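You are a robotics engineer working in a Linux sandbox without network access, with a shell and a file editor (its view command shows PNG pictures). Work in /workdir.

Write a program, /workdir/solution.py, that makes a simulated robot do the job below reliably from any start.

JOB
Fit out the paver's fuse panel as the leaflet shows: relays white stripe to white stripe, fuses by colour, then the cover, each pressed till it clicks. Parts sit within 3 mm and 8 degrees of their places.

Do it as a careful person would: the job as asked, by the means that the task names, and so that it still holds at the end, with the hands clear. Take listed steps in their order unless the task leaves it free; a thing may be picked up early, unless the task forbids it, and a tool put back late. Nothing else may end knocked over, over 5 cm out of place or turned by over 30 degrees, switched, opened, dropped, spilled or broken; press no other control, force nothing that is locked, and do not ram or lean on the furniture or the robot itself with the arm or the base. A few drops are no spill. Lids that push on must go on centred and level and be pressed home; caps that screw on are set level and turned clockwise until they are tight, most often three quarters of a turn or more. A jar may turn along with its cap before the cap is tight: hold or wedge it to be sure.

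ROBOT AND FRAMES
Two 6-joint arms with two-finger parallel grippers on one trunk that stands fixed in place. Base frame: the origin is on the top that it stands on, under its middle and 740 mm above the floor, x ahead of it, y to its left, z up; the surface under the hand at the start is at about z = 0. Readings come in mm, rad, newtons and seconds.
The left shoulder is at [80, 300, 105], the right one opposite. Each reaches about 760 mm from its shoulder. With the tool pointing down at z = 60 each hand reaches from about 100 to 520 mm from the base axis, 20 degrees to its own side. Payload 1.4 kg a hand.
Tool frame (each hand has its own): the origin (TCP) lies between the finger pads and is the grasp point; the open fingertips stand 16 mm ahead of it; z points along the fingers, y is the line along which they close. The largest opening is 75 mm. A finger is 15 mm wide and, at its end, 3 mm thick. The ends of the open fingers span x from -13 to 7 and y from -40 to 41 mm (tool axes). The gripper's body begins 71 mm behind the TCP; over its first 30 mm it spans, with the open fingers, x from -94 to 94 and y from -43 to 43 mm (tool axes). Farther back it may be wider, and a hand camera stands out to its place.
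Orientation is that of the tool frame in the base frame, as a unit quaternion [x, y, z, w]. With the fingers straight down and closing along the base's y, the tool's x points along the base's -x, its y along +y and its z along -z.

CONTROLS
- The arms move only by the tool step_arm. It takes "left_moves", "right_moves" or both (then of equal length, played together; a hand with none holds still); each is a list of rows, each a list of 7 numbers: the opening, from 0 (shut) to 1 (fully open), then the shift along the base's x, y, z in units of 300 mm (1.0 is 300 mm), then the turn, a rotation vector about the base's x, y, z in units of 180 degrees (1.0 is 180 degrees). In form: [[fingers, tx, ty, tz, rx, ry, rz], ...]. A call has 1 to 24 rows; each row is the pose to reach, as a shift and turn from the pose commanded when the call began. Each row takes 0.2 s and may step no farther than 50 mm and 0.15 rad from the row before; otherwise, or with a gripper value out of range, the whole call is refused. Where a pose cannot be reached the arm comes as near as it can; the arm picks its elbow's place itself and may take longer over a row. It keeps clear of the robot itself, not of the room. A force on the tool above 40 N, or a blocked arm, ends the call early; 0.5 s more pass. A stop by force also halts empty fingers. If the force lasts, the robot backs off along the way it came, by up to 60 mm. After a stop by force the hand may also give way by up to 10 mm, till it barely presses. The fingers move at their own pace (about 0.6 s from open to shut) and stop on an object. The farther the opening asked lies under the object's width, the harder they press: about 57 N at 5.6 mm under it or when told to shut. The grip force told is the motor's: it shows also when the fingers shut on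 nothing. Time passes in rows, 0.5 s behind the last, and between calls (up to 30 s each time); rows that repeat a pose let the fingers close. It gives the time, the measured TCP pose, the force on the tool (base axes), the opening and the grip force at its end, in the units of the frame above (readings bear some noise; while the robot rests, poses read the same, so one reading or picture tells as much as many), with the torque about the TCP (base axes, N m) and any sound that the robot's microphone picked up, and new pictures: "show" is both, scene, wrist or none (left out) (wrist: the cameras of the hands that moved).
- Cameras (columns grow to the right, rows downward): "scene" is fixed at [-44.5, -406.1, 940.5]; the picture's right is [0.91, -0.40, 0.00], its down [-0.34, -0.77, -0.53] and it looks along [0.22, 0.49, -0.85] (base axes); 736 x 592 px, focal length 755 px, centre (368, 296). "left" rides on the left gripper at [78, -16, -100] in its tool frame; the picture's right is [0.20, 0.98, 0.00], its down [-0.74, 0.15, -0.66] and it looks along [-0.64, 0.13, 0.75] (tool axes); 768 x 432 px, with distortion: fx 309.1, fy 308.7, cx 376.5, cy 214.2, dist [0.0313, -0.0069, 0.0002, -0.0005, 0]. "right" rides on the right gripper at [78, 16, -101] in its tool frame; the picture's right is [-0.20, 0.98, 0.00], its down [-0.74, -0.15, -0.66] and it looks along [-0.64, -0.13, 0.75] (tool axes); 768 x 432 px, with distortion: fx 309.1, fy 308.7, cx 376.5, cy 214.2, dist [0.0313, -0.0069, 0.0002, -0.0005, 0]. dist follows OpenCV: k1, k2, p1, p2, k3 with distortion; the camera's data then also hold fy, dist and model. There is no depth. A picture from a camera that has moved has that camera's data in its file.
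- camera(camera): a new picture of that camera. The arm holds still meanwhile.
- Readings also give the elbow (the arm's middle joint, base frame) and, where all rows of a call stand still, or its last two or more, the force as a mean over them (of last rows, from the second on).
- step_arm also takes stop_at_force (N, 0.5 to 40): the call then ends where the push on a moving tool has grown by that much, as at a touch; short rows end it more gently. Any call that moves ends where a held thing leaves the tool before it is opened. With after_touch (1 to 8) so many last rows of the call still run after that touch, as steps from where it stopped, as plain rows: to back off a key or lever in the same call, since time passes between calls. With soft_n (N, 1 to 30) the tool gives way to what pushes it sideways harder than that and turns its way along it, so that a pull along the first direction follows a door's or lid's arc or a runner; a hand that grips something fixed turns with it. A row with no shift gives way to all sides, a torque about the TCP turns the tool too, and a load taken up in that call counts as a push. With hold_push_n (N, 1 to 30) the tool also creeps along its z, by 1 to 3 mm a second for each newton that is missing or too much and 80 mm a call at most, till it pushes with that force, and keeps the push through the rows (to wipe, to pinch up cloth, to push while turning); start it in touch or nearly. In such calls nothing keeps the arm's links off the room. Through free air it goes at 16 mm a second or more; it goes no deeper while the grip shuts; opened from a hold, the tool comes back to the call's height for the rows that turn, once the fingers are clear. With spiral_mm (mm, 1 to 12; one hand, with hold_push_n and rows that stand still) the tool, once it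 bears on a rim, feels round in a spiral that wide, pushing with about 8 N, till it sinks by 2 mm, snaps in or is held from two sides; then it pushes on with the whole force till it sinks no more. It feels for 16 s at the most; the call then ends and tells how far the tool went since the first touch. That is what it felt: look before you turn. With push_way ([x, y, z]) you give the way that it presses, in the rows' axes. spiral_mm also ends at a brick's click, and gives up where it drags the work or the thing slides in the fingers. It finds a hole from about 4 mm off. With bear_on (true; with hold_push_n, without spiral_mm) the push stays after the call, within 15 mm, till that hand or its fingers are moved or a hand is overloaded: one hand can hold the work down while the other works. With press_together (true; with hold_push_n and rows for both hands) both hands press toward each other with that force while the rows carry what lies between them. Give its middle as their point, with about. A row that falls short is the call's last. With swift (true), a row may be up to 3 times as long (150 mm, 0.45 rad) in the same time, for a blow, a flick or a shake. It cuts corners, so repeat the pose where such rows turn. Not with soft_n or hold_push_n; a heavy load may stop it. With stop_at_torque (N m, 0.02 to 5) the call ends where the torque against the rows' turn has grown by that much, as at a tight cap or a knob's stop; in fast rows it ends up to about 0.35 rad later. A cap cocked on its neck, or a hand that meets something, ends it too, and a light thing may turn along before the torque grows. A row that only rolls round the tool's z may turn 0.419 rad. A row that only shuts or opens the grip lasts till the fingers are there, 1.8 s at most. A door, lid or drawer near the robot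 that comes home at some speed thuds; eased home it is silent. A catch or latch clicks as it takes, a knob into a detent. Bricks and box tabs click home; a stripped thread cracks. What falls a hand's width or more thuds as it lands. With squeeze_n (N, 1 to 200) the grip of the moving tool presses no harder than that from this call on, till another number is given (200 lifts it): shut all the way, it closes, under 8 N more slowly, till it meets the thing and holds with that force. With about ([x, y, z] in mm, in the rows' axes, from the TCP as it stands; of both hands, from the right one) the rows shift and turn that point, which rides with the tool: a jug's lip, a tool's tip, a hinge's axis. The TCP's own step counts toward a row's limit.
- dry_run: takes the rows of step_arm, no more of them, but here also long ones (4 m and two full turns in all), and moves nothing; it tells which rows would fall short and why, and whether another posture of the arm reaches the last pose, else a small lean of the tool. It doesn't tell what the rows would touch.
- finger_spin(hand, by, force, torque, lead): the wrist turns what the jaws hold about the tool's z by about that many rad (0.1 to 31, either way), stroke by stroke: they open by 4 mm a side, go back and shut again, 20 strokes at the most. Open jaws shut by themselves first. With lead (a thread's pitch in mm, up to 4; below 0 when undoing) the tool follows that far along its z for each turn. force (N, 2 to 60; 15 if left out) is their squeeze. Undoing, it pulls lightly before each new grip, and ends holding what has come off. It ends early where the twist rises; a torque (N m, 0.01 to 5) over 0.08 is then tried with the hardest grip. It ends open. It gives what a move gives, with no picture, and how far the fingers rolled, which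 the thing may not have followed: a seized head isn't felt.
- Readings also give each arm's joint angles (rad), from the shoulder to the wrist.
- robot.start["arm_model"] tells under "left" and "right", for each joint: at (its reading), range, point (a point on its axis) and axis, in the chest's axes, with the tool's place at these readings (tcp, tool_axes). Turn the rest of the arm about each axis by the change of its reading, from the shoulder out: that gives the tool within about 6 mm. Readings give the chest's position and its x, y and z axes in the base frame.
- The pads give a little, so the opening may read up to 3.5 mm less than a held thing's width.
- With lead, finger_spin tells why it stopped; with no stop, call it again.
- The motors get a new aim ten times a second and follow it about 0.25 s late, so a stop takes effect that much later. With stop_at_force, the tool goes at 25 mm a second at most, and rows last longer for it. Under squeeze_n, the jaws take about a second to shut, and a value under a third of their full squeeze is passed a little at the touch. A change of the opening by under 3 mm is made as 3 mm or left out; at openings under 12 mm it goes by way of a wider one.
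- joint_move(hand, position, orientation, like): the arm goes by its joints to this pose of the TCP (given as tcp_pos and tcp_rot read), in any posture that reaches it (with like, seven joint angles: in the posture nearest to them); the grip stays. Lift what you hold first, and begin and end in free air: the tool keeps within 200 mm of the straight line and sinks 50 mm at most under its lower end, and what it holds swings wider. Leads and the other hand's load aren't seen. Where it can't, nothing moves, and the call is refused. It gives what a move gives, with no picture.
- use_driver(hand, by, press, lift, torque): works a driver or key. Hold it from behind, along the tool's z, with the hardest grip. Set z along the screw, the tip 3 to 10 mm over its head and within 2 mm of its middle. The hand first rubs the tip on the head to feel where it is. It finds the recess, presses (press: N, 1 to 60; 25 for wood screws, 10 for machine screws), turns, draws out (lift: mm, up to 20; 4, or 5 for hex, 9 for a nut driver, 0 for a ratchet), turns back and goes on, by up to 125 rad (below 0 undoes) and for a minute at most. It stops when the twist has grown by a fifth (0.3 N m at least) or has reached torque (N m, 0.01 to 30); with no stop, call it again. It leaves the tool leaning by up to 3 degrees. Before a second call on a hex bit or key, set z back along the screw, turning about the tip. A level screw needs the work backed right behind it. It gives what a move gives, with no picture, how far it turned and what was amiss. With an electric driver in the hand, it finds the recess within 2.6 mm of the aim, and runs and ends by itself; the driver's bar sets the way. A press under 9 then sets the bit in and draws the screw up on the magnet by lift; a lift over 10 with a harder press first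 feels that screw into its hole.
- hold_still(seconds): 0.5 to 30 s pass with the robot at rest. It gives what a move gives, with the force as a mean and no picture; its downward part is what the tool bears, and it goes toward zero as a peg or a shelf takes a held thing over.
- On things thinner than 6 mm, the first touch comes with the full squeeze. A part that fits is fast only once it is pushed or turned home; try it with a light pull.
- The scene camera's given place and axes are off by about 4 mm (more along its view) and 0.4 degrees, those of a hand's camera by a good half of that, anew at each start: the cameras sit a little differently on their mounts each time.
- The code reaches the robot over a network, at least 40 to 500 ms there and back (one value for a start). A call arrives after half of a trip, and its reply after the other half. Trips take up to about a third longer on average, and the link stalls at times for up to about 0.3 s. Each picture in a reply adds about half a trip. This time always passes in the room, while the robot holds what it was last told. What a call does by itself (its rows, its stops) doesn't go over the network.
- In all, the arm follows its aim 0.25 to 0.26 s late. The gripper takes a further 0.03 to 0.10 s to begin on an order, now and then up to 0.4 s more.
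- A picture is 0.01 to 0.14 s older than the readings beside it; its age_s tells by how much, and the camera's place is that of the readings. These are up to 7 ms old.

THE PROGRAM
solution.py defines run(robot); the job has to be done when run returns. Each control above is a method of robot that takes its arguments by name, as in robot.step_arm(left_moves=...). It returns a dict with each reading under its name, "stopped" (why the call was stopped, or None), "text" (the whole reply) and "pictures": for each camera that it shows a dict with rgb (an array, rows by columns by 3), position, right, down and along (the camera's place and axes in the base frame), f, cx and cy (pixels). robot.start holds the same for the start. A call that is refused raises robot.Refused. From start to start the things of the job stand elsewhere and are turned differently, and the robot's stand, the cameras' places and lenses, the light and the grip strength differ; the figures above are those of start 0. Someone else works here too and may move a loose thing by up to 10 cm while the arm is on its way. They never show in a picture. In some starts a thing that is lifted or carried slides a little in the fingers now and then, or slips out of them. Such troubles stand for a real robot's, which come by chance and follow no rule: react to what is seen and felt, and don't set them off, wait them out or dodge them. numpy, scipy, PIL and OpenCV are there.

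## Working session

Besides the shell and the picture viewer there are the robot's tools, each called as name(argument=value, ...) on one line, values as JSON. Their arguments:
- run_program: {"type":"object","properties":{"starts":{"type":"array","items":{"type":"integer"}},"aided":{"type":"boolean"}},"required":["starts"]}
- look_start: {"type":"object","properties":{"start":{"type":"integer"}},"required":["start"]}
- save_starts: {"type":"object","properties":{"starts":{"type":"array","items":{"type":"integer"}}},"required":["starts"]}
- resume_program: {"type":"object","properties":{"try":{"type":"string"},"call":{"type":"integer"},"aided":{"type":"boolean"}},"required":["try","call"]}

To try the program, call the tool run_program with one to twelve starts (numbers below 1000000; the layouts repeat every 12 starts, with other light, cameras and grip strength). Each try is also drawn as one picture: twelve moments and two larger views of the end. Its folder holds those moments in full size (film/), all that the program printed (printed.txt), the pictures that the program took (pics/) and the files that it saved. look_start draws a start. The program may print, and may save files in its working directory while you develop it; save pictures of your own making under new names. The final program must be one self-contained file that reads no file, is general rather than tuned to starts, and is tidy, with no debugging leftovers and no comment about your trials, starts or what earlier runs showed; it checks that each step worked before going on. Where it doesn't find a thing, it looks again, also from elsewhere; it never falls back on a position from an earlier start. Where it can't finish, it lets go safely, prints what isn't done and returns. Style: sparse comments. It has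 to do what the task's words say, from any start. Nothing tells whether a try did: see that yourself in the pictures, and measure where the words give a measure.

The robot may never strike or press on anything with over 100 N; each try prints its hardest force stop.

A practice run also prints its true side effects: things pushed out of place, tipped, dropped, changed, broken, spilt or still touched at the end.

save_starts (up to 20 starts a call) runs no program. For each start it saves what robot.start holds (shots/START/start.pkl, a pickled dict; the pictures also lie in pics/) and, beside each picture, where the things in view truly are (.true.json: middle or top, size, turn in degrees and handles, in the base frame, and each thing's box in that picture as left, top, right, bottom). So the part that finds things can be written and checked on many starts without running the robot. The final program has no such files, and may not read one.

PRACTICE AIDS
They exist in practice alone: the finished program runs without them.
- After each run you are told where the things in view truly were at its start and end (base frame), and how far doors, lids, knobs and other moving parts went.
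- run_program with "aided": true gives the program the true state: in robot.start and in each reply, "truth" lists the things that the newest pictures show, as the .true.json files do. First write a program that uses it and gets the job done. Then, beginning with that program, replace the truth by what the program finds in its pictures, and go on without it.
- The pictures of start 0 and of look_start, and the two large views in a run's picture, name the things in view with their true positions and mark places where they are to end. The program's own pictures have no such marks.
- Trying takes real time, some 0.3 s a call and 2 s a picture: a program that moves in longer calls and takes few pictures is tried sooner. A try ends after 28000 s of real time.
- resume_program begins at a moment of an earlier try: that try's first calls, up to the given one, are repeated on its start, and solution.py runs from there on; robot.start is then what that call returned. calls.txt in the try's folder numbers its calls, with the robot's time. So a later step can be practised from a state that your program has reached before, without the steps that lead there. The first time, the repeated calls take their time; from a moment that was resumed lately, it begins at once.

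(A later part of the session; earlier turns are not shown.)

```bash
cd /workdir; cat src/a_geom.py src/c_arm.py
```

```text
"""Fit out the paver's fuse panel: relays, fuses, cover."""
import collections
import contextlib
import copy
import functools
import itertools
import math
import operator

import cv2
import numpy as np
from scipy.spatial.transform import Rotation

norm = np.linalg.norm
first, second = operator.itemgetter(0), operator.itemgetter(1)
UP = np.array([0., 0., 1.])
ORIGIN = np.eye(4)


class Trouble(Exception):
    """A step did not work out; it may be tried again."""


class Barred(Trouble):
    """A move was not begun, for want of room."""


# ---------------------------------------------------------------- geometry

def rotation(vector):
    return cv2.Rodrigues(np.array(vector, float))[0]


def rotvec(R):
    return Rotation.from_matrix(R).as_rotvec()


def cos_sin(deg):
    return math.cos(math.radians(deg)), math.sin(math.radians(deg))


def rx(deg):
    c, s = cos_sin(deg)
    return np.array([[1, 0, 0], [0, c, -s], [0, s, c]])


def ry(deg):
    c, s = cos_sin(deg)
    return np.array([[c, 0, s], [0, 1, 0], [-s, 0, c]])


def rz(deg):
    c, s = cos_sin(deg)
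    return np.array([[c, -s, 0], [s, c, 0], [0, 0, 1]])


def wrap(deg):
    return (deg + 180) % 360 - 180


def frame(R=None, p=(0, 0, 0)):
    T = np.eye(4)
    if R is not None:
        T[:3, :3] = R
    T[:3, 3] = p
    return T


def shift(x=0., y=0., z=0.):
    return frame(None, (x, y, z))


def raised(T, height):
    return shift(0, 0, height) @ T


def inv(T):
    return frame(T[:3, :3].T, -T[:3, :3].T @ T[:3, 3])


def apply(T, points):
    return np.asarray(points, float) @ T[:3, :3].T + T[:3, 3]


def nudged(T, step):
    """T moved by step[:3] and turned about its own origin by step[3:], in base axes."""
    return frame(rotation(step[3:]) @ T[:3, :3], T[:3, 3] + step[:3])


def gap(A, B):
    """The step that takes B to A."""
    return np.r_[A[:3, 3] - B[:3, 3], rotvec(A[:3, :3] @ B[:3, :3].T)]


def unit(v):
    return v / np.maximum(norm(v, axis=-1, keepdims=True), 1e-9)


def heading(v):
    return math.degrees(math.atan2(v[1], v[0]))


def angle(a, b):
    return float(np.degrees(np.arccos(np.clip(unit(a) @ unit(b), -1, 1))))


def tool(p, yaw=0., pitch=0., roll=0.):
    """Fingers down, camera looking along yaw; pitch swings the fingers that way."""
    return frame(rz(yaw) @ ry(-pitch) @ rx(roll) @ np.diag([-1., 1., -1.]), p)


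def spaced(reach, step):
    return step * np.arange(-(reach // step), reach // step + 1)


def corners(lo, hi):
    return np.array(list(itertools.product(*zip(lo, hi))), float)


# ---------------------------------------------------------------- pictures

class View:
    """A picture with its lens and the best estimate of its camera's pose."""

    def __init__(self, picture):
        self.rgb = np.ascontiguousarray(picture['rgb'], np.uint8)
        self.size = np.array(self.rgb.shape[1::-1])
        self.f = np.array([picture['f'], picture.get('fy', picture['f'])], float)
        self.c = np.array([picture['cx'], picture['cy']], float)
        self.dist = np.array(picture.get('dist', np.zeros(5)), float)
        axes = np.array([picture['right'], picture['down'], picture['along']], float).T
        self.read = frame(Rotation.from_matrix(axes).as_matrix(), picture['position'])
        self.pose = self.read
        self.blind = np.zeros(self.rgb.shape[:2], np.uint8)

    def project(self, points, pose=None):
        X = apply(inv(self.pose if pose is None else pose), points)
        z = np.maximum(X[..., 2], 5.)
        x, y = X[..., 0] / z, X[..., 1] / z
        k1, k2, p1, p2, k3 = self.dist
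        r = np.minimum(x * x + y * y, 3.)
        g = 1 + r * (k1 + r * (k2 + r * k3))
        u = x * g + 2 * p1 * x * y + p2 * (r + 2 * x * x)
        v = y * g + 2 * p2 * x * y + p1 * (r + 2 * y * y)
        return np.stack([u, v], -1) * self.f + self.c

    def rays(self, pixels):
        K = np.array([[self.f[0], 0, self.c[0]], [0, self.f[1], self.c[1]], [0, 0, 1]])
        xy = cv2.undistortPoints(np.array(pixels, float).reshape(-1, 1, 2), K, self.dist)[:, 0]
        return unit(np.c_[xy, np.ones(len(xy))] @ self.pose[:3, :3].T)

    def on_level(self, pixels, z):
        rays, eye = self.rays(pixels), self.pose[:3, 3]
        return eye + rays * ((z - eye[2]) / np.minimum(rays[:, 2], -1e-3))[:, None]

    def sample(self, pixels, image=None, border=0):
        image, shape = self.rgb if image is None else image, np.shape(pixels)[:-1]
        count = math.prod(shape)
        rows = np.zeros((count // 256 + 1, 256, 2), np.float32)
        rows.reshape(-1, 2)[:count] = np.reshape(pixels, (-1, 2))
        out = cv2.remap(image, rows, None, cv2.INTER_LINEAR, borderValue=(border,) * 4)
        return out.reshape(-1, *image.shape[2:])[:count].reshape(shape + image.shape[2:]).astype(np.float32)

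    def sees(self, pixels):
        return self.sample(pixels, self.blind, 255) == 0

    def hide(self, points, grow):
        """Marks the outline of a convex body as blind."""
        hull = cv2.convexHull(self.project(points).round().astype(np.int32))
        cv2.fillConvexPoly(self.blind, hull, 255)
        cv2.polylines(self.blind, [hull], True, 255, 2 * grow)


def grid(xs, ys, z):
    X, Y = np.meshgrid(xs, ys, indexing='ij')
    return np.stack([X, Y, np.full(X.shape, float(z))], -1)


# ---------------------------------------------------------------- the arms
# Joint angles are in degrees. Poses are true poses in the panel's frame unless they are called read.

JOINTS = [0, 1, 3, 4, 5, 6]
WRIST = np.array([-44., 0., -166.3])
FOREARM = np.array([-60., 0., 245.])
BACKLASH = np.array([.2, .08, .02, .06, .11, .08])
PLAY = np.array([[.55, .95, .9, 1.1, 1., .9], [.55, 1.1, 1.2, 1.25, 1.05, .9]])
STIFFNESS = np.array([80., 80., 80., 10., 10., 10.]) * np.radians(1)

# What sets the true arm apart from its readings: joint zeros, sag, base and camera mount.
ZERO, SAG, BASE, MOUNT = slice(0, 6), slice(6, 12), slice(12, 18), slice(18, 24)
FAULTS = np.r_[np.zeros(6), 0, .04, .03, .4, .65, 0, np.zeros(12)]
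FAULT_SPREAD = np.r_[.5, .7, .9, 3, 2.5, 3.5, .001, .03, .06, .08, .1, .001,
                     30, 30, 8, .012, .016, .08, 2.5, 2.5, 2.5, .004, .004, .004]


def chain(q, side):
    """The tool's read pose, and the places and axes of the joints."""
    R1 = rz(-side * q[0])
    R2, R3, R4 = R1 @ ry(q[1]), R1 @ ry(q[1] + q[2]), R1 @ ry(q[1] + q[2] + q[3])
    R6 = R4 @ rx(side * (90 - q[4])) @ rz(-side * q[5])
    foot = np.array([60., 300. * side, 105.])
    shoulder = foot + 20 * R1[:, 0]
    elbow = shoulder + 264 * R2[:, 2]
    knuckle = elbow + R3 @ FOREARM
    wrist = knuckle + 74 * R4[:, 2]
    axes = [-side * UP, R1[:, 1], R1[:, 1], R1[:, 1], -side * R4[:, 0], -side * R6[:, 2]]
    return frame(R6, wrist - R6 @ WRIST), np.array([foot, shoulder, elbow, knuckle, wrist, wrist]), np.array(axes)


def joints_for(T, side):
    """The inverse of chain, with the elbow up, or None."""
    wrist = apply(T, WRIST) - (60., 300. * side, 105.)
    swing = heading(wrist)
    R = rz(-swing) @ T[:3, :3]
    lean = heading((R[2, 2], R[0, 2]))
    roll = math.degrees(math.asin(min(1., max(-1., R[1, 2]))))
    spin = heading((rx(roll) @ ry(-lean) @ R)[:, 0])
    c, s = cos_sin(lean)
    out, up = math.hypot(wrist[0], wrist[1]) - 20 - 74 * s, wrist[2] - 74 * c
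    length = math.hypot(FOREARM[0], FOREARM[2])
    bend = (out ** 2 + up ** 2 - 264 ** 2 - length ** 2) / (2 * 264 * length)
    if abs(bend) > .97:
        return None
    q1 = heading((up, out)) - heading((264 + length * bend, length * math.sqrt(1 - bend ** 2)))
    q2 = math.degrees(math.acos(bend)) - heading(FOREARM[[2, 0]])
    return np.array([-side * swing, q1, q2, wrap(lean - q1 - q2), 90 + side * roll, -side * spin])


def jacobian(places, axes, point):
    return np.vstack([np.cross(axes, point - places).T, axes.T])


def gravity_torque(q, side):
    T, places, axes = chain(q, side)
    links = np.array([places[1:3].mean(0), places[2:4].mean(0), places[4], apply(T, (-44, 0, -100))])
    weight = 9.81e-3 * np.array([1.47, .98, .87, .9]) * (np.arange(6)[:, None] <= [1, 2, 3, 5])
    lever = weight @ links - weight.sum(1)[:, None] * places
    return axes[:, 1] * lever[:, 0] - axes[:, 0] * lever[:, 1]


def hand_pieces(width):
    """The two fingers and their rail as convex bodies in the tool's frame."""
    outline = [(5, 0, 16), (-8, 0, 16), (5, 3, 16), (-8, 3, 16), (5, 2, -53), (-72, 2, -53), (5, 23, -53),
               (-72, 23, -53), (5, 2, -66), (-80, 2, -66), (5, 23, -66), (-80, 23, -66)]
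    finger = np.array(outline, float) + (0, width / 2, 0)
    return finger, finger * (1, -1, 1), corners((-90, -62, -90), (-2, 62, -63))


class Arm:
    """One arm: its calibration, and moves that allow for the play in its soft joints."""

    def __init__(self, robot, name):
        self.robot, self.name, self.side = robot, name, 1 if name == 'left' else -1
        self.limits = np.degrees(np.array(robot.start['arm_model'][name]['range'])[JOINTS])
        self.stand = np.eye(4)
        self.faults, self.doubt = FAULTS.copy(), np.diag(FAULT_SPREAD ** 2)
        self.sightings = []
        self.opening = 1.
        self.aim = None
        self.clicks, self.part = 0, None
        self.take(robot.start)
        self.mount = inv(self.read) @ View(robot.start['pictures'][name]).read
        self.start = self.home = self.aim = self.q
        self.play = PLAY.copy()
        self.lost = True

    def take(self, reply):
        self.reply = dict(reply, pictures=dict(reply.get('pictures') or {}))
        self.clicks += any(word in str(reply.get('heard')) for word in ('snap', 'click'))
        self.read = frame(Rotation.from_quat(reply[self.name + '_tcp_rot']).as_matrix(), reply[self.name + '_tcp_pos'])
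        self.q = np.degrees(np.array(reply[self.name + '_joint angles'])[JOINTS])
        solved = joints_for(self.read, self.side)
        if solved is not None and np.abs(solved - self.q).max() < .5:
            self.q = (self.q + solved) / 2
        if self.aim is not None:
            self.q -= BACKLASH * np.tanh((self.aim - self.q) / .23)
        self.width = reply[self.name + '_width']
        return reply

    def posture(self, swing, out, height, pitch):
        """Joint angles for a hand that is swung outward round its shoulder."""
        return joints_for(frame(rz(swing * self.side), (60, 300 * self.side, 0)) @ tool((out, 0, height), 0, pitch), self.side)

    def base(self):
        foot = self.stand @ shift(60., 300. * self.side)
        return nudged(foot, self.faults[BASE]) @ shift(-60., -300. * self.side)

    def slack(self, q):
        return self.faults[ZERO] + self.faults[SAG] * gravity_torque(q, self.side)

    def pose(self, q=None):
        q = self.q if q is None else q
        return self.base() @ chain(q + self.slack(q), self.side)[0]

    def eye(self):
        return nudged(self.mount, self.faults[MOUNT])

    def solve(self, T, margin=3.):
        """The joint readings that put the tool at T, or None."""
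        true = joints_for(inv(self.base()) @ T, self.side)
        if true is None:
            return None
        q = true - self.slack(true - self.slack(true))
        return q if (q > self.limits[:, 0] + margin).all() and (q < self.limits[:, 1] - margin).all() else None

    def predict(self, q):
        """The camera's pose, and how it changes with each fault."""
        base, (T, places, axes) = self.base(), chain(q + self.slack(q), self.side)
        camera = base @ T @ self.eye()
        J = jacobian(apply(base, places), axes @ base[:3, :3].T, camera[:3, 3]) * np.radians(1)
        whole = np.eye(6)
        whole[:3, 3:] = np.cross(np.eye(3), camera[:3, 3] - apply(base, (60., 300. * self.side, 0))).T
        mount = np.kron(np.eye(2), (base @ T)[:3, :3])
        return camera, np.hstack([J, J * gravity_torque(q, self.side), whole, mount])

    def calibrate(self):
        hold = np.diag(FAULT_SPREAD ** -2.)
        for _ in range(3):
            H, g = hold.copy(), hold @ (FAULTS - self.faults)
            for q, sighted, weight in self.sightings:
                camera, F = self.predict(q)
                miss = gap(sighted, camera)
                weight = weight / (1 + miss @ weight @ miss / 40 * (len(self.sightings) > 4))
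                H += F.T @ weight @ F
                g += F.T @ weight @ miss
            self.faults += np.linalg.solve(H, g)
        self.doubt = np.linalg.inv(H)

    def leeway(self, q, width):
        """How far the hand keeps from where the robot guards its own body."""
        T, places, _ = chain(q, self.side)
        balls = hand_balls(round(width), self.side)
        points, upper = apply(T, balls[:, :3]), places[2] - places[1]
        share = np.clip((points - places[1]) @ upper / (upper @ upper), 0, 1)
        to_upper_arm = norm(points - places[1] - share[:, None] * upper, axis=1) - 43
        return (np.minimum(to_upper_arm, GUARDED.distances(points).min(0)) - balls[:, 3]).min()

    def widest(self):
        return max(self.width, 75 * self.opening)

    def call(self, name, **arguments):
        try:
            return getattr(self.robot, name)(**arguments)
        except self.robot.Refused as refusal:
            raise Trouble(f'{name} was refused: {refusal}') from None

    def reset(self):
        """Commands the aim outright, since relative moves drift from it; only in free air."""
        T = chain(self.aim, self.side)[0]
        self.take(self.call('joint_move', hand=self.name, position=T[:3, 3].tolist(),
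                            orientation=Rotation.from_matrix(T[:3, :3]).as_quat().tolist(),
                            like=np.insert(np.radians(self.aim), 2, 0.).tolist()))
        self.lost = False

    def moves(self, aims):
        start = chain(self.aim, self.side)[0]
        steps = [gap(chain(aim, self.side)[0], start) for aim in aims]
        return [[self.opening, *map(float, step[:3] / 300), *map(float, step[3:] / np.pi)] for step in steps]

    def send(self, aims, hold=1, show=None, wary=False, **options):
        """Commands a run of joint angles."""
        rows, last = [], self.aim
        for aim in aims:
            aim = np.clip(aim, self.limits[:, 0] + .3, self.limits[:, 1] - .3)
            for count in itertools.count(1):
                part = np.linspace(last, aim, count + 1)
                poses = [chain(a, self.side)[0] for a in part]
                steps = np.array([gap(b, a) for a, b in zip(poses, poses[1:])])
                if norm(steps[:, :3], axis=1).max() < 48 and norm(steps[:, 3:], axis=1).max() < .145:
                    break
            rows += list(part[1:])
            last = aim
        rows += [last] * hold
        while rows:
            moves = self.moves(rows[:24])
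            count = next((k for k, move in enumerate(moves) if norm(move[4:]) > .9), len(moves))
            order = {self.name + '_moves': moves[:count]}
            near = wary or len(aims) and any(a[2] > 135 or self.leeway(a, self.widest()) < 25 for a in rows[:count])
            if near and 'fall short' in self.call('dry_run', **order)['text']:
                raise Barred(f'the {self.name} arm would come too near the robot')
            if show and count == len(rows):
                order['show'] = show
            reply = self.call('step_arm', **order, **options)
            self.aim, rows = rows[count - 1], rows[count:]
            self.take(reply)
            if reply['stopped'] or 'out of reach' in reply['text']:
                self.aim, self.lost = self.q, True
                raise Trouble(f"the {self.name} arm stopped: {reply['stopped'] or 'out of reach'}")

    def lead(self, path, insist=False):
        """Aims that drag each joint along a path through its play; one that is to stay is eased, so as not to creep."""
        aims, last, offset = [], self.q, self.aim - self.q
        for q in path:
            moves = np.abs(q - last) > .06
            up, down = self.play[0], -self.play[1]
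            if insist:
                up, down = np.maximum(up, offset), np.minimum(down, offset)
            eased = np.clip(offset, -.6 * self.play[1], .6 * self.play[0]) if insist else offset
            offset = np.where(moves, np.where(q > last, up, down), eased)
            last = np.where(moves, q, last)
            aims.append(last + offset)
        return aims

    def jacobian(self, point):
        base, (_, places, axes) = self.base(), chain(self.q + self.slack(self.q), self.side)
        return jacobian(apply(base, places), axes @ base[:3, :3].T, point) * np.radians(1)

    def settle(self, T, tip=(0, 0, 16), within=.7, tries=6, lever=50.):
        """Works a point of the tool onto its place, mostly with the finer joints of the wrist."""
        weight = np.array([1, 1, .5, 50, 50, lever])
        for attempt in range(tries + 1):
            now = self.pose()
            miss = gap(T @ shift(*tip), now @ shift(*tip)) * weight
            if max(norm(miss[:3]) / within, norm(miss[3:]) / 1.2) < 1 + attempt / 8 or attempt == tries:
                return
            J = self.jacobian(apply(now, tip)) * weight[:, None]
            free = (np.abs(np.linalg.lstsq(J, miss, rcond=None)[0]) > .25) | (np.arange(6) > 2)
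            step, before = np.zeros(6), self.q
            step[free] = np.linalg.lstsq(J[:, free], miss, rcond=None)[0]
            try:
                self.send(self.lead([self.q + step], True))
            except Barred:
                return
            offset, moved = self.aim - self.q, np.abs(self.q - before) > .2
            for way, seen in zip(self.play, (offset, -offset)):
                way += .3 * (moved & (np.abs(seen - way) < .4 * way)) * (seen - way)

    def follow(self, poses, **options):
        path = [self.solve(T, -15.) for T in poses]
        if any(q is None for q in path):
            raise Trouble('out of reach')
        self.send(self.lead(path), **options)

    def slide(self, T, pace=15., **options):
        """Moves the tool along a straight line."""
        start = self.pose()
        step = gap(T, start)
        count = math.ceil(max(norm(step[:3]) / pace, np.degrees(norm(step[3:])) / 5, 1))
        self.follow([nudged(start, step * k / count) for k in range(1, count + 1)], **options)

    def grip(self, width, hold=4, squeeze=200, **options):
        self.opening = float(np.clip(width / 75., 0, 1))
        self.send([], hold, squeeze_n=squeeze, **options)

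    def push(self, T, tip, force, **options):
        """Bears down with a point of the tool, on the vertical through its place at T."""
        T = raised(T, apply(self.pose(), tip)[2] - apply(T, tip)[2])
        give = -force * 1e-3 * self.jacobian(apply(T, tip))[2] / np.radians(1) / STIFFNESS
        q = self.solve(T, -9.)
        aim = (self.q if q is None else q) + give + np.tanh(give / .3) * self.play.mean(0)
        self.send(np.linspace(self.aim, aim, 3)[1:], **options)

    def blinkered(self, picture, width, grow):
        view = View(picture)
        view.arm, view.q, view.pose = self, self.q, self.eye()
        for piece in hand_pieces(width):
            view.hide(piece, grow)
        view.pose = self.pose() @ self.eye()
        return view

    def view(self):
        """The picture of the last reply, or a new one."""
        picture = self.reply['pictures'].pop(self.name, None)
        return self.blinkered(picture or self.robot.camera(camera=self.name)['pictures'][self.name], self.width, 2)
```

```bash
cd /workdir; cat src/b_panel.py src/d_room.py
```

```text
# ---------------------------------------------------------------- the panel
# Panel frame: on the table under the block's middle, x towards the colour tags, y towards the relays.

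BLOCK_TOP = 36.
SLOT_Y = -15. - 19. * np.arange(6)
SOCKET_Y = 99. - 40. * np.arange(3)
SLOT_COLOURS = ('orange', 'yellow', 'green', 'blue', 'green', 'red')
SOCKET_COLOURS = ('grey', 'brown', 'grey')
HUES = dict(red=357., orange=22., yellow=51., green=135., blue=222.)

# Printed marks: middle, half sizes and inked area. Tags, numbers, stripes, names, plate lettering.
MARKS = np.array(
    [(20.5, y, BLOCK_TOP, 3., 5., 51.) for y in SLOT_Y]
    + [(-20.5, y + d, BLOCK_TOP, 3.5, 5.5, a)
       for y, d, a in zip(SLOT_Y, (-.2, -.1, -.15, .1, -.15, 0.), (49, 50, 53, 55, 55, 56))]
    + [(-20.3, y, BLOCK_TOP, 2., 10.5, 80.) for y in SOCKET_Y]
    + [(21.15, 98.85, BLOCK_TOP, 3.2, 9., 80.), (21.1, 58.95, BLOCK_TOP, 2.6, 12., 94.),
       (21.1, 18.7, BLOCK_TOP, 3.2, 12., 108.)]
    + [(-41.75, 17.95, BLOCK_TOP - 26., 4.5, 21., 255.), (-41.95, -25.3, BLOCK_TOP - 26., 4.5, 13., 131.)])


def hue_sat(rgb):
    hsv = cv2.cvtColor(np.asarray(rgb, np.float32).reshape(-1, 1, 3) / 255, cv2.COLOR_RGB2HSV)
    hsv = hsv.reshape(np.shape(rgb))
    return hsv[..., 0], hsv[..., 1]


def hue_gap(a, b):
    return np.abs(wrap(a - b))


def bright_spots(view, where, xs, ys):
    """Small bright patches at the block's height: places in the frame `where`, and colours."""
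    pixels = view.project(apply(where, grid(xs, ys, BLOCK_TOP)))
    image = view.sample(pixels)
    value = cv2.GaussianBlur(image.max(2), (0, 0), 1.)
    value[~view.sees(pixels)] = 255
    ground = cv2.morphologyEx(value, cv2.MORPH_OPEN, np.ones((13, 13)))
    peak = cv2.dilate(value, np.ones((7, 7)))
    mask = (value - ground > np.maximum(.22 * ground, 16)) & (value > (ground + peak) / 2 - 6)
    count, labels, stats, middles = cv2.connectedComponentsWithStats(
        cv2.morphologyEx(mask.astype(np.uint8), cv2.MORPH_CLOSE, np.ones((3, 3))))
    places, colours = [], []
    for k in range(1, count):
        x, y, w, h, area = stats[k]
        if 20 < area < 260 and max(w, h) < 34:
            places.append((xs[0] + middles[k, 1], ys[0] + middles[k, 0]))
            colours.append(image[y:y + h, x:x + w][labels[y:y + h, x:x + w] == k].mean(0))
    return np.array(places).reshape(-1, 2), np.array(colours).reshape(-1, 3)


def match_marks(places, colours, guess, gate):
    """Pairs of mark and spot under a map of the marks onto the spots."""
    hue, sat = hue_sat(colours)
    far = norm(guess[:, None] - places[None], axis=2)
    for k, name in enumerate(SLOT_COLOURS):
        far[k, (hue_gap(hue, HUES[name]) > 24) | (sat < .3)] = 1e3
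    far[6:, sat > .45] = 1e3
    return [(k, j) for k, j in enumerate(far.argmin(1)) if far[k, j] < gate]


def grow_match(places, colours, pairs):
    model = np.c_[MARKS[:18, :2], np.ones(18)]
    for gate in (5., 4.5, 4.):
        k, j = np.array(pairs).T
        a, b = model[k, 0] + 1j * model[k, 1], places[j] @ [1, 1j]
        scale = np.vdot(a - a.mean(), b - b.mean()) / max(np.vdot(a - a.mean(), a - a.mean()).real, 1e-9)
        z = (model[:, 0] + 1j * model[:, 1] - a.mean()) * (scale if len(k) > 1 else 1) + b.mean()
        guess = np.c_[z.real, z.imag]
        if len(k) > 5 and np.ptp(model[k, 0]) > 30 and np.ptp(model[k, 1]) > 50:
            guess = model @ np.linalg.lstsq(model[k], places[j], rcond=None)[0]
        pairs = match_marks(places, colours, guess, gate)
        if len(pairs) < 2:
            break
    return pairs


def solve_camera(view, points, pixels, noise, prior, spread):
    """The camera's pose that best explains known points, and what they tell of it."""
    pose = view.pose
    hold = np.diag(1 / np.square(spread))
    for _ in range(8):
        now = view.project(points, pose)
        J = np.stack([(view.project(points, nudged(pose, 1e-4 * e)) - now) / 1e-4 for e in np.eye(6)], -1)
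        miss = norm(pixels - now, axis=1)
        scale = np.maximum(2 * noise, 2 * np.median(miss))
        weight = 1 / noise ** 2 / (1 + (miss / scale) ** 2) ** 2
        info = np.einsum('n,nai,naj->ij', weight, J, J)
        pull = np.einsum('n,nai,na->i', weight, J, pixels - now)
        pose = nudged(pose, np.linalg.solve(info + hold, pull + hold @ gap(prior, pose)))
    return pose, info, norm(pixels - view.project(points, pose), axis=1)


def find_panel(view, stand):
    """Searches a whole picture for the panel; its pose as this picture has it, or None."""
    places, colours = bright_spots(view, stand, np.arange(130., 680.), np.arange(-480., 480.))
    if len(places) < 8:
        return None
    hue, sat = hue_sat(colours)
    tags = [np.flatnonzero((hue_gap(hue, HUES[c]) < 24) & (sat > .3)) for c in SLOT_COLOURS]
    best = []
    for a, b in itertools.combinations(range(6), 2):
        for i, j in itertools.product(tags[a], tags[b]):
            if .8 < norm(places[i] - places[j]) / (19. * (b - a)) < 1.25:
                best = max(best, grow_match(places, colours, [(a, i), (b, j)]), key=len)
    if len(best) < 9 or sum(k < 6 for k, _ in best) < 3:
        return None
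    k, j = np.array(best).T
    a, b = MARKS[k, :2] @ [1, 1j], places[j] @ [1, 1j]
    turn = np.exp(1j * np.angle(np.vdot(a - a.mean(), b - b.mean())))
    origin = b.mean() - turn * a.mean()
    return stand @ frame(rz(np.angle(turn, deg=True)), (origin.real, origin.imag, 0))


def measure_mark(view, k, margin):
    x, y, z, hx, hy, inked = MARKS[k]
    step = .33
    xs, ys = np.arange(-hx - margin, hx + margin + .01, step), np.arange(-hy - margin, hy + margin + .01, step)
    for _ in range(4):
        patch = grid(x + xs - xs.mean(), y + ys - ys.mean(), z)
        pixels = view.project(patch)
        image = view.sample(pixels)
        if k < 6:
            value = image @ np.float32([.2, .5, .3]) + .5 * np.ptp(image, axis=2)
        else:
            value = image.mean(2) if k < 18 else image[..., 0]
        rim = np.r_[value[0], value[-1], value[:, 0], value[:, -1]]
        ground, top = np.median(rim), np.percentile(value, 92)
        if top - ground < 16 or not view.sees(pixels[::3, ::3]).all():
            return None
        weight = np.clip((value - ground) / (top - ground) - .3, 0, .5)
        x, y = np.tensordot(weight, patch[..., :2], 2) / weight.sum()
    area = (weight > .2).sum() * step ** 2
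    if np.percentile(np.abs(rim - ground), 97) > .42 * (top - ground) or not .72 < area / inked < 1.4:
        return None
    return view.project((x, y, z))


def match_panel(view, reach):
    """Marks and their pixels, for a view that may be off by up to `reach`."""
    places, colours = bright_spots(view, np.eye(4), np.arange(-35. - reach, 35. + reach),
                                   np.arange(-130. - reach, 125. + reach))
    best, score = [], 0.
    for k, j in itertools.product(range(18), range(len(places))):
        off = places[j] - MARKS[k, :2]
        if norm(off) < reach:
            pairs = match_marks(places, colours, MARKS[:18, :2] + off, 3.5)
            if len(pairs) >= max(3, len(best) - 3):
                pairs = grow_match(places, colours, pairs)
                if len(pairs) - norm(off) / reach > score:
                    best, score = pairs, len(pairs) - norm(off) / reach
    k, j = np.array(best, int).reshape(-1, 2).T
    return k, view.project(np.c_[places[j], np.full(len(j), BLOCK_TOP)])


def sight_panel(view, usable, reach):
    """The camera's pose as the panel's marks give it, with its information matrix, or None."""
    prior, spread = view.pose, np.repeat([4 * reach, reach / 60], 3)
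    try:
        if reach > 2.5:
            k, pixels = match_panel(view, reach + 3)
            if len(k) < 5:
                return None
            view.pose = solve_camera(view, MARKS[k, :3], pixels, np.full(len(k), .8), prior, spread)[0]
        for margin in (2.2, 1.8):
            found = {k: measure_mark(view, k, margin) for k in np.flatnonzero(usable)}
            k = np.array([k for k in found if found[k] is not None], int)
            if len(k) < 6:
                return None
            view.pose, info, miss = solve_camera(view, MARKS[k, :3], np.array([found[i] for i in k]),
                                                 np.where(k < 18, .15, .25), prior, spread)
        return (view.pose, info) if (miss < .6).sum() >= max(6, .7 * len(k)) else None
    finally:
        view.pose = prior


# ---------------------------------------------------------------- keeping clear

def box(T, lo, hi, radius=0.):
    lo, hi = np.array(lo, float), np.array(hi, float)
    return inv(T @ shift(*(lo + hi) / 2)), (hi - lo) / 2, radius


def rod(a, b, radius):
    along = unit(b - a)
    across = unit(np.cross(along, (.6, .7, .39)))
    return box(frame(np.c_[across, np.cross(along, across), along], a), (0, 0, 0), (0, 0, norm(b - a)), radius)


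def pierces(a, b, half):
    """Whether the lines from a to b pass through a box round the origin."""
    way = b - a
    way = np.where(np.abs(way) < 1e-6, 1e-6, way)
    middle, spread = -a / way, half / np.abs(way)
    return np.maximum((middle - spread).max(-1), 0) < np.minimum((middle + spread).min(-1), 1)


class Room:
    """Obstacles as boxes with rounded edges."""

    def __init__(self, boxes):
        self.boxes = list(boxes)
        self.T, self.half, self.radius = (np.array(column) for column in zip(*self.boxes))

    def local(self, points):
        return points @ self.T[:, :3, :3].transpose(0, 2, 1) + self.T[:, None, :3, 3]

    def distances(self, points):
        """From each box to each point; below zero inside."""
        out = np.abs(self.local(points)) - self.half[:, None]
        x, y, z = out[..., 0], out[..., 1], out[..., 2]
        outside = np.sqrt(np.maximum(x, 0) ** 2 + np.maximum(y, 0) ** 2 + np.maximum(z, 0) ** 2)
        return outside + np.minimum(np.maximum(np.maximum(x, y), z), 0) - self.radius[:, None]

    def gaps(self, arm, q, width, load=np.zeros((0, 3))):
        """How near the arm and its load come to each box, and last to the robot's own body."""
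        T, places, axes = chain(q + arm.slack(q), arm.side)
        balls = hand_balls(round(width), arm.side)
        motor = places[4] + 62 * arm.side * axes[4]
        links = np.vstack([np.linspace(places[2], places[3], 6), (places[3] + places[4]) / 2, motor])
        points = apply(arm.base(), np.vstack([apply(T, balls[:, :3]), links, apply(T, load)]))
        radii = np.r_[balls[:, 3], np.full(len(links), 48.), np.zeros(len(load))]
        return np.r_[(self.distances(points) - radii).min(1), arm.leeway(q, width)]

    def hides(self, eye, points):
        half = (self.half + self.radius[:, None])[:, None]
        return pierces(self.local(eye[None]), self.local(points), half).any(0)


@functools.lru_cache(None)
def hand_balls(width, side):
    """Balls that outline a hand in its tool's frame: middles and radii."""
    balls = []
    for z in (16, 10, 3, -6, -18, -32, -46, -62):
        back, thick = -9 - .92 * (16 - z), min(3 + .28 * (16 - z), 23)
        balls += [(x, s * (width / 2 + y), z, 0) for x in np.linspace(back, 6, 3 + (16 - z) // 14)
                  for y in (0, thick) for s in (1, -1)]
    balls += [(x, y, -84, 18) for x in (-78, -44, -11) for y in (-46, -15, 15, 46)]
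    balls += [(x, -16 * side * x / 78, -100, r) for x, r in ((25, 14), (50, 14), (78, 22))]
    balls += [(-44, 0, z, 38) for z in (-125, -150, -175)]
    return np.array(balls)


def arm_boxes(arm, q=None, radius=45.):
    q = arm.q if q is None else q
    T, places, _ = chain(q, arm.side)
    joints = apply(arm.base(), np.vstack([places[1:5], apply(T, (-44, 0, -80))]))
    return [rod(a, b, radius) for a, b in zip(joints, joints[1:])] + [box(arm.pose(q), (-94, -62, -120), (98, 62, 16))]


def robot_boxes(stand):
    boxes = [box(stand, (0, 0, -50), (0, 0, 40), 52.), box(stand, (-150, -8, 0), (0, 8, 900), 18.)]
    boxes += [box(stand, (60, y, 0), (60, y, 100), 46.) for y in (300, -300)]
    return boxes + [box(stand, (20, y - 102, -5), (100, y + 102, 4)) for y in (300, -300)]


GUARDED = Room([box(ORIGIN, (0, 0, -50), (0, 0, 66), 52.)]
               + [box(ORIGIN, (60, y, 0), (60, y, 100), 61.) for y in (300, -300)]
               + [box(ORIGIN, (31.5, y - 111.5, -50), (88.5, y + 111.5, 56)) for y in (300, -300)])


def route(arm, goal, room, margin):
    """Joint angles that lead to the goal clear of the room, or None."""
    lever = np.array([8., 8., 6., 5., 5., 3.])
    width = arm.widest()
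    load = apply(arm.part.held, arm.part.shape.hull) if arm.part else np.zeros((0, 3))
    ends = [room.gaps(arm, q, width, load) for q in (arm.q, goal)]
    margin = np.minimum(margin, np.minimum(*ends) - 1.5)

    def leg(a, b):
        path = np.linspace(a, b, math.ceil(norm((b - a) * lever) / 30) + 2)[1:]
        order = np.argsort((np.arange(len(path)) * .618 + .5) % 1)
        return list(path) if all((room.gaps(arm, path[k], width, load) > margin).all() for k in order) else None

    lifts = sorted(itertools.product((0, 6, 14, 28, 45), (0, 8, 18, 35)), key=sum)
    detours = [np.array([0, -a, -b, (a + b) / 2, 0, 0]) for a, b in lifts]
    for detour in detours + list(np.random.default_rng(0).normal(0, 22, (80, 6))):
        for shares in ((.5,), (.05, .95)):
            stops = [np.clip(arm.q + share * (goal - arm.q) + detour, arm.limits[:, 0] + 3, arm.limits[:, 1] - 3)
                     for share in shares]
            path = []
            for a, b in zip([arm.q] + stops, stops + [goal]):
                part = leg(a, b)
                if part is None:
                    break
                path += part
            else:
                return path
    return None
```

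```bash
cd /workdir; cat src/i_plan.py
```

```text
# ---------------------------------------------------------------- planning
# A part goes to its place through grips; between two grips it is set down where the next one is easy.

PAD = np.array([-1., 0., 10.])
FINGERTIPS = np.array([-1.5, 0., 16.])
PINCH = np.array([-2., 0., 11.7])
BULK = np.array([(-94., 0., -71., 0.), (0., 0., -63., 0.), (78., 0., -100., 22.)])
HOVER = 45.
STAGE_COST = 1.5
DRAG, DRAG_COST = 55., 2.2
GRIP_POINTS = {FUSE: [(0, 0, -3), (0, 0, -11), (0, 0, -18)], RELAY: [(0, 0, -9), (0, 0, -14)],
               COVER: [(0, 0, -14), (0, 45, -14), (0, -45, -14)]}
LEAN_LIMIT = {FUSE: 36., RELAY: 22., COVER: 10.}
USUAL_STAGES = {FUSE: 1, RELAY: 2, COVER: 1}
PIVOT_LEAN = 14.
PIVOT_GAP = 6.

Grip = collections.namedtuple('Grip', 'cost tool held span')
Step = collections.namedtuple('Step', 'cost kind arm tool goal', defaults=(None,) * 4)
NO_WAY = Step(np.inf)


def span(shape, held):
    """The width of a held part between the fingers."""
    return (shape.hi - shape.foot)[np.abs(held[1, :3]).argmax()]


def lean(held):
    """How far a held part's pins point from along the fingers towards the camera."""
    return heading(-held[[2, 0], 2])


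def grip_on(shape, pose, axis, way, pitch, point, skew=0., roll=0.):
    """The grip that closes along one of a part's axes on one of its points; its tool pose is in the part's frame."""
    closing = way * pose[:3, axis]
    T = frame(rz(heading(closing) - 90 + skew) @ rx(roll * (90 - angle(closing, UP)))) @ tool((0, 0, 0), 0, pitch)
    T = shift(*apply(pose, point)) @ T @ shift(*-PAD)
    T[2, 3] += max(0., .8 - apply(T, corners((-9, -24, 16), (6, 24, 16)))[:, 2].min())
    held = inv(T) @ pose
    R = rotation(np.cross(way * held[:3, axis], (0, 1, 0))) @ held[:3, :3]
    cost = (abs(pitch) / (40 if shape is FUSE else 150) + abs(skew) / 15 + 2. * (axis == 2)
            + min(norm(np.subtract(point, GRIP_POINTS[shape][0])) / 40, .4))
    held = frame(R, apply(held, point) * (1, 0, 1) - R @ point)
    if (Room([box(held, shape.foot, shape.hi)]).distances(BULK[:, :3]) - BULK[:, 3]).min() < 6:
        cost = np.inf
    return Grip(cost, inv(pose) @ T, held, span(shape, held))


def closing_axes(shape, pose):
    return [axis for axis in range(3) if abs(pose[2, axis]) < .6 and (shape.hi - shape.foot)[axis] < 65]


def plain_grips(shape, pose):
    for axis, way, pitch in itertools.product(closing_axes(shape, pose), (1, -1), (0, 15, -15, 30, -30, 45, -40)):
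        for point in GRIP_POINTS[shape] if axis < 2 else [(0, 0, shape.bottom / 2)]:
            yield grip_on(shape, pose, axis, way, pitch, point)


def odd_grips(shape, pose, rng):
    """A random choice of grips, for a part in a tight spot."""
    for axis, way, _ in itertools.product(closing_axes(shape, pose), (1, -1), range(150)):
        point = shape.middle + np.maximum(shape.half - 3.7, 0) * rng.uniform(-1, 1, 3) * (.6, .6, 1)
        point[axis] = (shape.hi + shape.foot)[axis] / 2
        yield grip_on(shape, pose, axis, way, rng.uniform(-42, 45), point, rng.normal(0, 7), rng.uniform())


def pivot_point(held):
    """Where a fuse turns between the pads, and how far that is from its tips."""
    depth = apply(inv(held), (.5, 0, 12.5))[2]
    return apply(held, (0, 0, depth)), depth - FUSE.bottom


def pivot_path(held, y):
    """Tool poses that stand a fuse up by its tips against the far side of the block."""
    point, length = pivot_point(held)
    pitch, path = np.clip(lean(held) - 42, 0, 55), []
    for s in np.linspace(0, 1, 19):
        tips, tilt = np.array([29.7 - 2 * s, y, 23 + 4.5 * s]), (lean(held) - pitch) * ramp(s, .6, 0)
        path.append(tool(tips + length * ry(tilt) @ UP, 0, pitch * ramp(s, 1, .25)) @ shift(*-point))
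    return path


def pivoted(held):
    """The fuse creeps outward as it swings, so that its head all but stays in place."""
    point = (held[:3, 3] + PINCH) / 2
    return shift(*point) @ frame(ry(PIVOT_LEAN - lean(held))) @ shift(*-point) @ held


class Plan:
    """Finds the next step of the easiest way to bring one part to its place."""

    def __init__(self, bench, part):
        self.arms, self.part, self.shape = bench.arms, part, part.shape
        self.rooms = {arm: Room(bench.boxes(part) + arm_boxes(other, other.home, 65.)[:1])
                      for arm, other in zip(self.arms, self.arms[::-1])}
        self.rng = np.random.default_rng(len(part.failures))
        spots = grid(np.arange(-290, 71, 30), np.arange(-440, 441, 30), 6).reshape(-1, 3)
        self.clutter = Room(bench.boxes(part)[1:])
        self.spots = spots[self.clutter.distances(spots).min(0) > 42]
        self.memory = {}

    def strain(self, arm, T, width, hover=HOVER):
        """How awkward a pose of the tool is; infinite where it cannot be taken."""
        q = arm.solve(T)
        above = None if q is None else arm.solve(raised(T, hover))
        if above is None:
            return np.inf
        gaps = self.rooms[arm].gaps(arm, q, width)
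        own = min(gaps[-1], arm.leeway(above, width))
        bulk = (apply(T, BULK[:, :3])[:, 2] - BULK[:, 3]).min()
        if min(gaps.min(), own - 3, bulk - 4) < .3:
            return np.inf
        ends = min(np.minimum(a - arm.limits[:, 0], arm.limits[:, 1] - a).min() for a in (q, above))
        failures = sum(norm(gap(T, F) * (1, 1, 1, 60, 60, 60)) < 14 for who, F in self.part.failures if who is arm)
        return (1.2 * ramp(gaps[1:-1].min(), 9, 0) ** 2 + 2.5 * ramp(own, 24, 3) ** 2 + ramp(bulk, 14, 4)
                + .6 * ramp(ends, 12, 3) + .8 * ramp(q[2], 60, 28) + abs(q[4] - 90) / 250 + 1.2 * failures)

    def reach(self, arm, pose, grip):
        """The cost of taking a grip, with the tool's pose and the opening for it."""
        best = (np.inf, None, None)
        if grip.cost < np.inf and arm.solve(pose @ grip.tool) is not None:
            for rise, spare in itertools.product((0., 1.5, 3.2), (17., 10., 5.)):
                T, width, toll = raised(pose @ grip.tool, rise), min(grip.span + spare, 75.), rise / 6 + (17 - spare) / 25
                if toll < best[0]:
                    best = min(best, (toll + self.strain(arm, T, width), T, width), key=first)
        return best

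    def insertion(self, arm, held):
        best = NO_WAY
        for seat in self.part.seats:
            T = seat @ inv(held)
            slant = angle(T[:3, 2], -UP)
            if slant < LEAN_LIMIT[self.shape] and norm(apply(inv(held), PAD)[:2]) < 20:
                cost = self.strain(arm, T, span(self.shape, held) + 7) + .8 * ramp(slant / LEAN_LIMIT[self.shape], .6, 1)
                best = min(best, Step(cost, 'insert', arm, T, seat), key=first)
        return best

    def pivot(self, arm, held):
        best = NO_WAY
        if self.shape is FUSE and abs(held[1, 0]) > .9 and 30 < lean(held) < 125 and pivot_point(held)[1] > 25:
            for y in range(-100, 101, 25):
                path = pivot_path(held, y)
                start = shift(PIVOT_GAP) @ path[0]
                cost = max(self.strain(arm, start, 29), *(self.strain(arm, T, 29, 0) for T in path[6::6]))
                cost += abs(y - self.part.seats[0][1, 3]) / 2000 + ramp(lean(held), 95, 125)
                best = min(best, Step(cost, 'pivot', arm, start, y), key=first)
            best = best._replace(cost=best.cost + .3 + self.insertion(arm, pivoted(held)).cost)
        return best

    def regrips(self, rest, stages):
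        """The grips that lead on from a resting part, the most promising first."""
        key = (rest.round(2).tobytes(), stages)
        if key not in self.memory:
            options = [(grip.cost + self.from_hand(arm, grip.held, stages).cost, arm, grip)
                       for grip in plain_grips(self.shape, resting(self.shape, rest, 0, 0)) if grip.cost < 1 for arm in self.arms]
            self.memory[key] = sorted((o for o in options if o[0] < np.inf), key=first)[:8]
        return self.memory[key]

    def staging(self, arm, held, stages, choice):
        rests = [R for R in RESTS[self.shape] if angle((R @ held[:3, :3].T)[:, 2], -UP) < 56
                 and abs((R @ held[:3, :3].T)[2, 1]) < .2 and self.regrips(R, stages - 1)]
        best, found = NO_WAY, 0
        for _ in range(200 * choice if rests and len(self.spots) else 0):
            rest, spot = rests[self.rng.integers(len(rests))], self.spots[self.rng.integers(len(self.spots))]
            pose = resting(self.shape, rz(self.rng.uniform(0, 360)) @ rest, *spot[:2])
            T = raised(pose @ inv(held), 2)
            cost = STAGE_COST + norm(spot) / 900 + self.strain(arm, T, min(span(self.shape, held) + 16, 75))
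            if cost == np.inf or self.clutter.distances(apply(pose, self.shape.hull)).min() < 14:
                continue
            onward = np.inf
            for later, taker, grip in self.regrips(rest, stages - 1):
                if later < onward:
                    onward = min(onward, later + self.strain(taker, pose @ grip.tool, min(grip.span + 20, 75)))
            found += onward < np.inf
            best = min(best, Step(cost + onward, 'set_down', arm, T, pose), key=first)
            if found == choice:
                break
        return best

    def from_hand(self, arm, held, stages, choice=4):
        key = (arm.name, (held.round(2) + 0.).tobytes(), stages, choice)
        if key not in self.memory:
            if stages == 0:
                steps = [self.insertion(arm, held), self.pivot(arm, held)]
            else:
                steps = [self.from_hand(arm, held, stages - 1, choice)]
                if steps[0].cost > STAGE_COST * stages + .5:
                    steps.append(self.staging(arm, held, stages, choice))
            self.memory[key] = min(steps, key=first)
        return self.memory[key]

    def anywhere(self, arm):
        """Puts a held part on the table, whatever may be done with it next."""
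        best, held = NO_WAY, self.part.held
        for _ in range(300 if len(self.spots) else 0):
            T = tool(self.spots[self.rng.integers(len(self.spots))], *self.rng.uniform((0, -40), (360, 45)))
            T = raised(T, 1.5 - apply(T, np.vstack([apply(held, self.shape.hull), corners((-9, -30, 16), (6, 30, 16))]))[:, 2].min())
            pose = T @ held
            if self.clutter.distances(apply(pose, self.shape.hull)).min() > 14:
                cost = self.strain(arm, T, min(arm.width + 16, 75)) + apart(self.shape, pose, nearest_rest(self.shape, pose)) / 10
                best = min(best, Step(cost + norm(T[:2, 3]) / 900, 'set_down', arm, T, pose), key=first)
        return best

    def dragging(self, pose):
        """Shut fingertips on top of a part that is hard to grip where it lies, to draw it into the open."""
        shape, best = self.shape, NO_WAY
        hull, middle = apply(pose, shape.hull), apply(pose, shape.middle)

        def openness(way):
            along = [self.clutter.distances(hull + share * way).min() for share in np.linspace(0, 1, 6)]
            return -np.inf if min(along) < min(along[0] - 1, 5) else min(along[-1], 45) - norm(middle + way) / 5

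        way = max((rz(yaw) @ (DRAG, 0, 0) for yaw in range(0, 360, 15)), key=openness)
        for _ in range(500 if openness(way) > -np.inf else 0):
            point = apply(pose, shape.middle + shape.half * self.rng.uniform(-.6, .6, 3))
            T = tool((*point[:2], hull[:, 2].max()), *self.rng.uniform((0, -35, -25), (360, 35, 25))) @ shift(*-FINGERTIPS)
            for arm in self.arms:
                cost = self.strain(arm, T, 0) + angle(T[:3, 2], -UP) / 100
                if cost < best.cost:
                    cost = max(cost, self.strain(arm, shift(*way) @ T, 0))
                    best = min(best, Step(cost, 'drag', arm, T, (inv(pose) @ T, way)), key=first)
        return best

    def takings(self, pose, grips):
        options = [(grip.cost + cost, arm, grip._replace(tool=inv(pose) @ T), width) for grip in grips for arm in self.arms
                   for cost, T, width in [self.reach(arm, pose, grip)] if cost < np.inf]
        return sorted(options, key=first)

    def from_table(self, pose):
        options = self.takings(pose, plain_grips(self.shape, pose))
        if not options or options[0][0] > 2:
            options = sorted(options + self.takings(pose, odd_grips(self.shape, pose, self.rng))[:12], key=first)
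        easiest = options[0][0] if options else np.inf
        if easiest > DRAG_COST and self.shape is not COVER:
            step = self.dragging(pose)
            if step.cost + DRAG_COST < easiest:
                return step
        best = NO_WAY
        for stages in range(4):
            if stages <= USUAL_STAGES[self.shape] or best is NO_WAY:
                for cost, arm, grip, width in options[:60]:
                    if cost + STAGE_COST * stages + .5 * (stages > 0) < best.cost:
                        cost += self.from_hand(arm, grip.held, stages).cost
                        best = min(best, Step(cost, 'take', arm, pose @ grip.tool, (grip, width)), key=first)
        return best

    def next_step(self, arm):
        """The next step for the part, which `arm` holds if it is given."""
        if arm is None:
            return self.from_table(self.part.pose)
        for stages in (USUAL_STAGES[self.shape], 3):
            step = self.from_hand(arm, self.part.held, stages, 25)
            if step.kind:
                return step
        return self.anywhere(arm)
```

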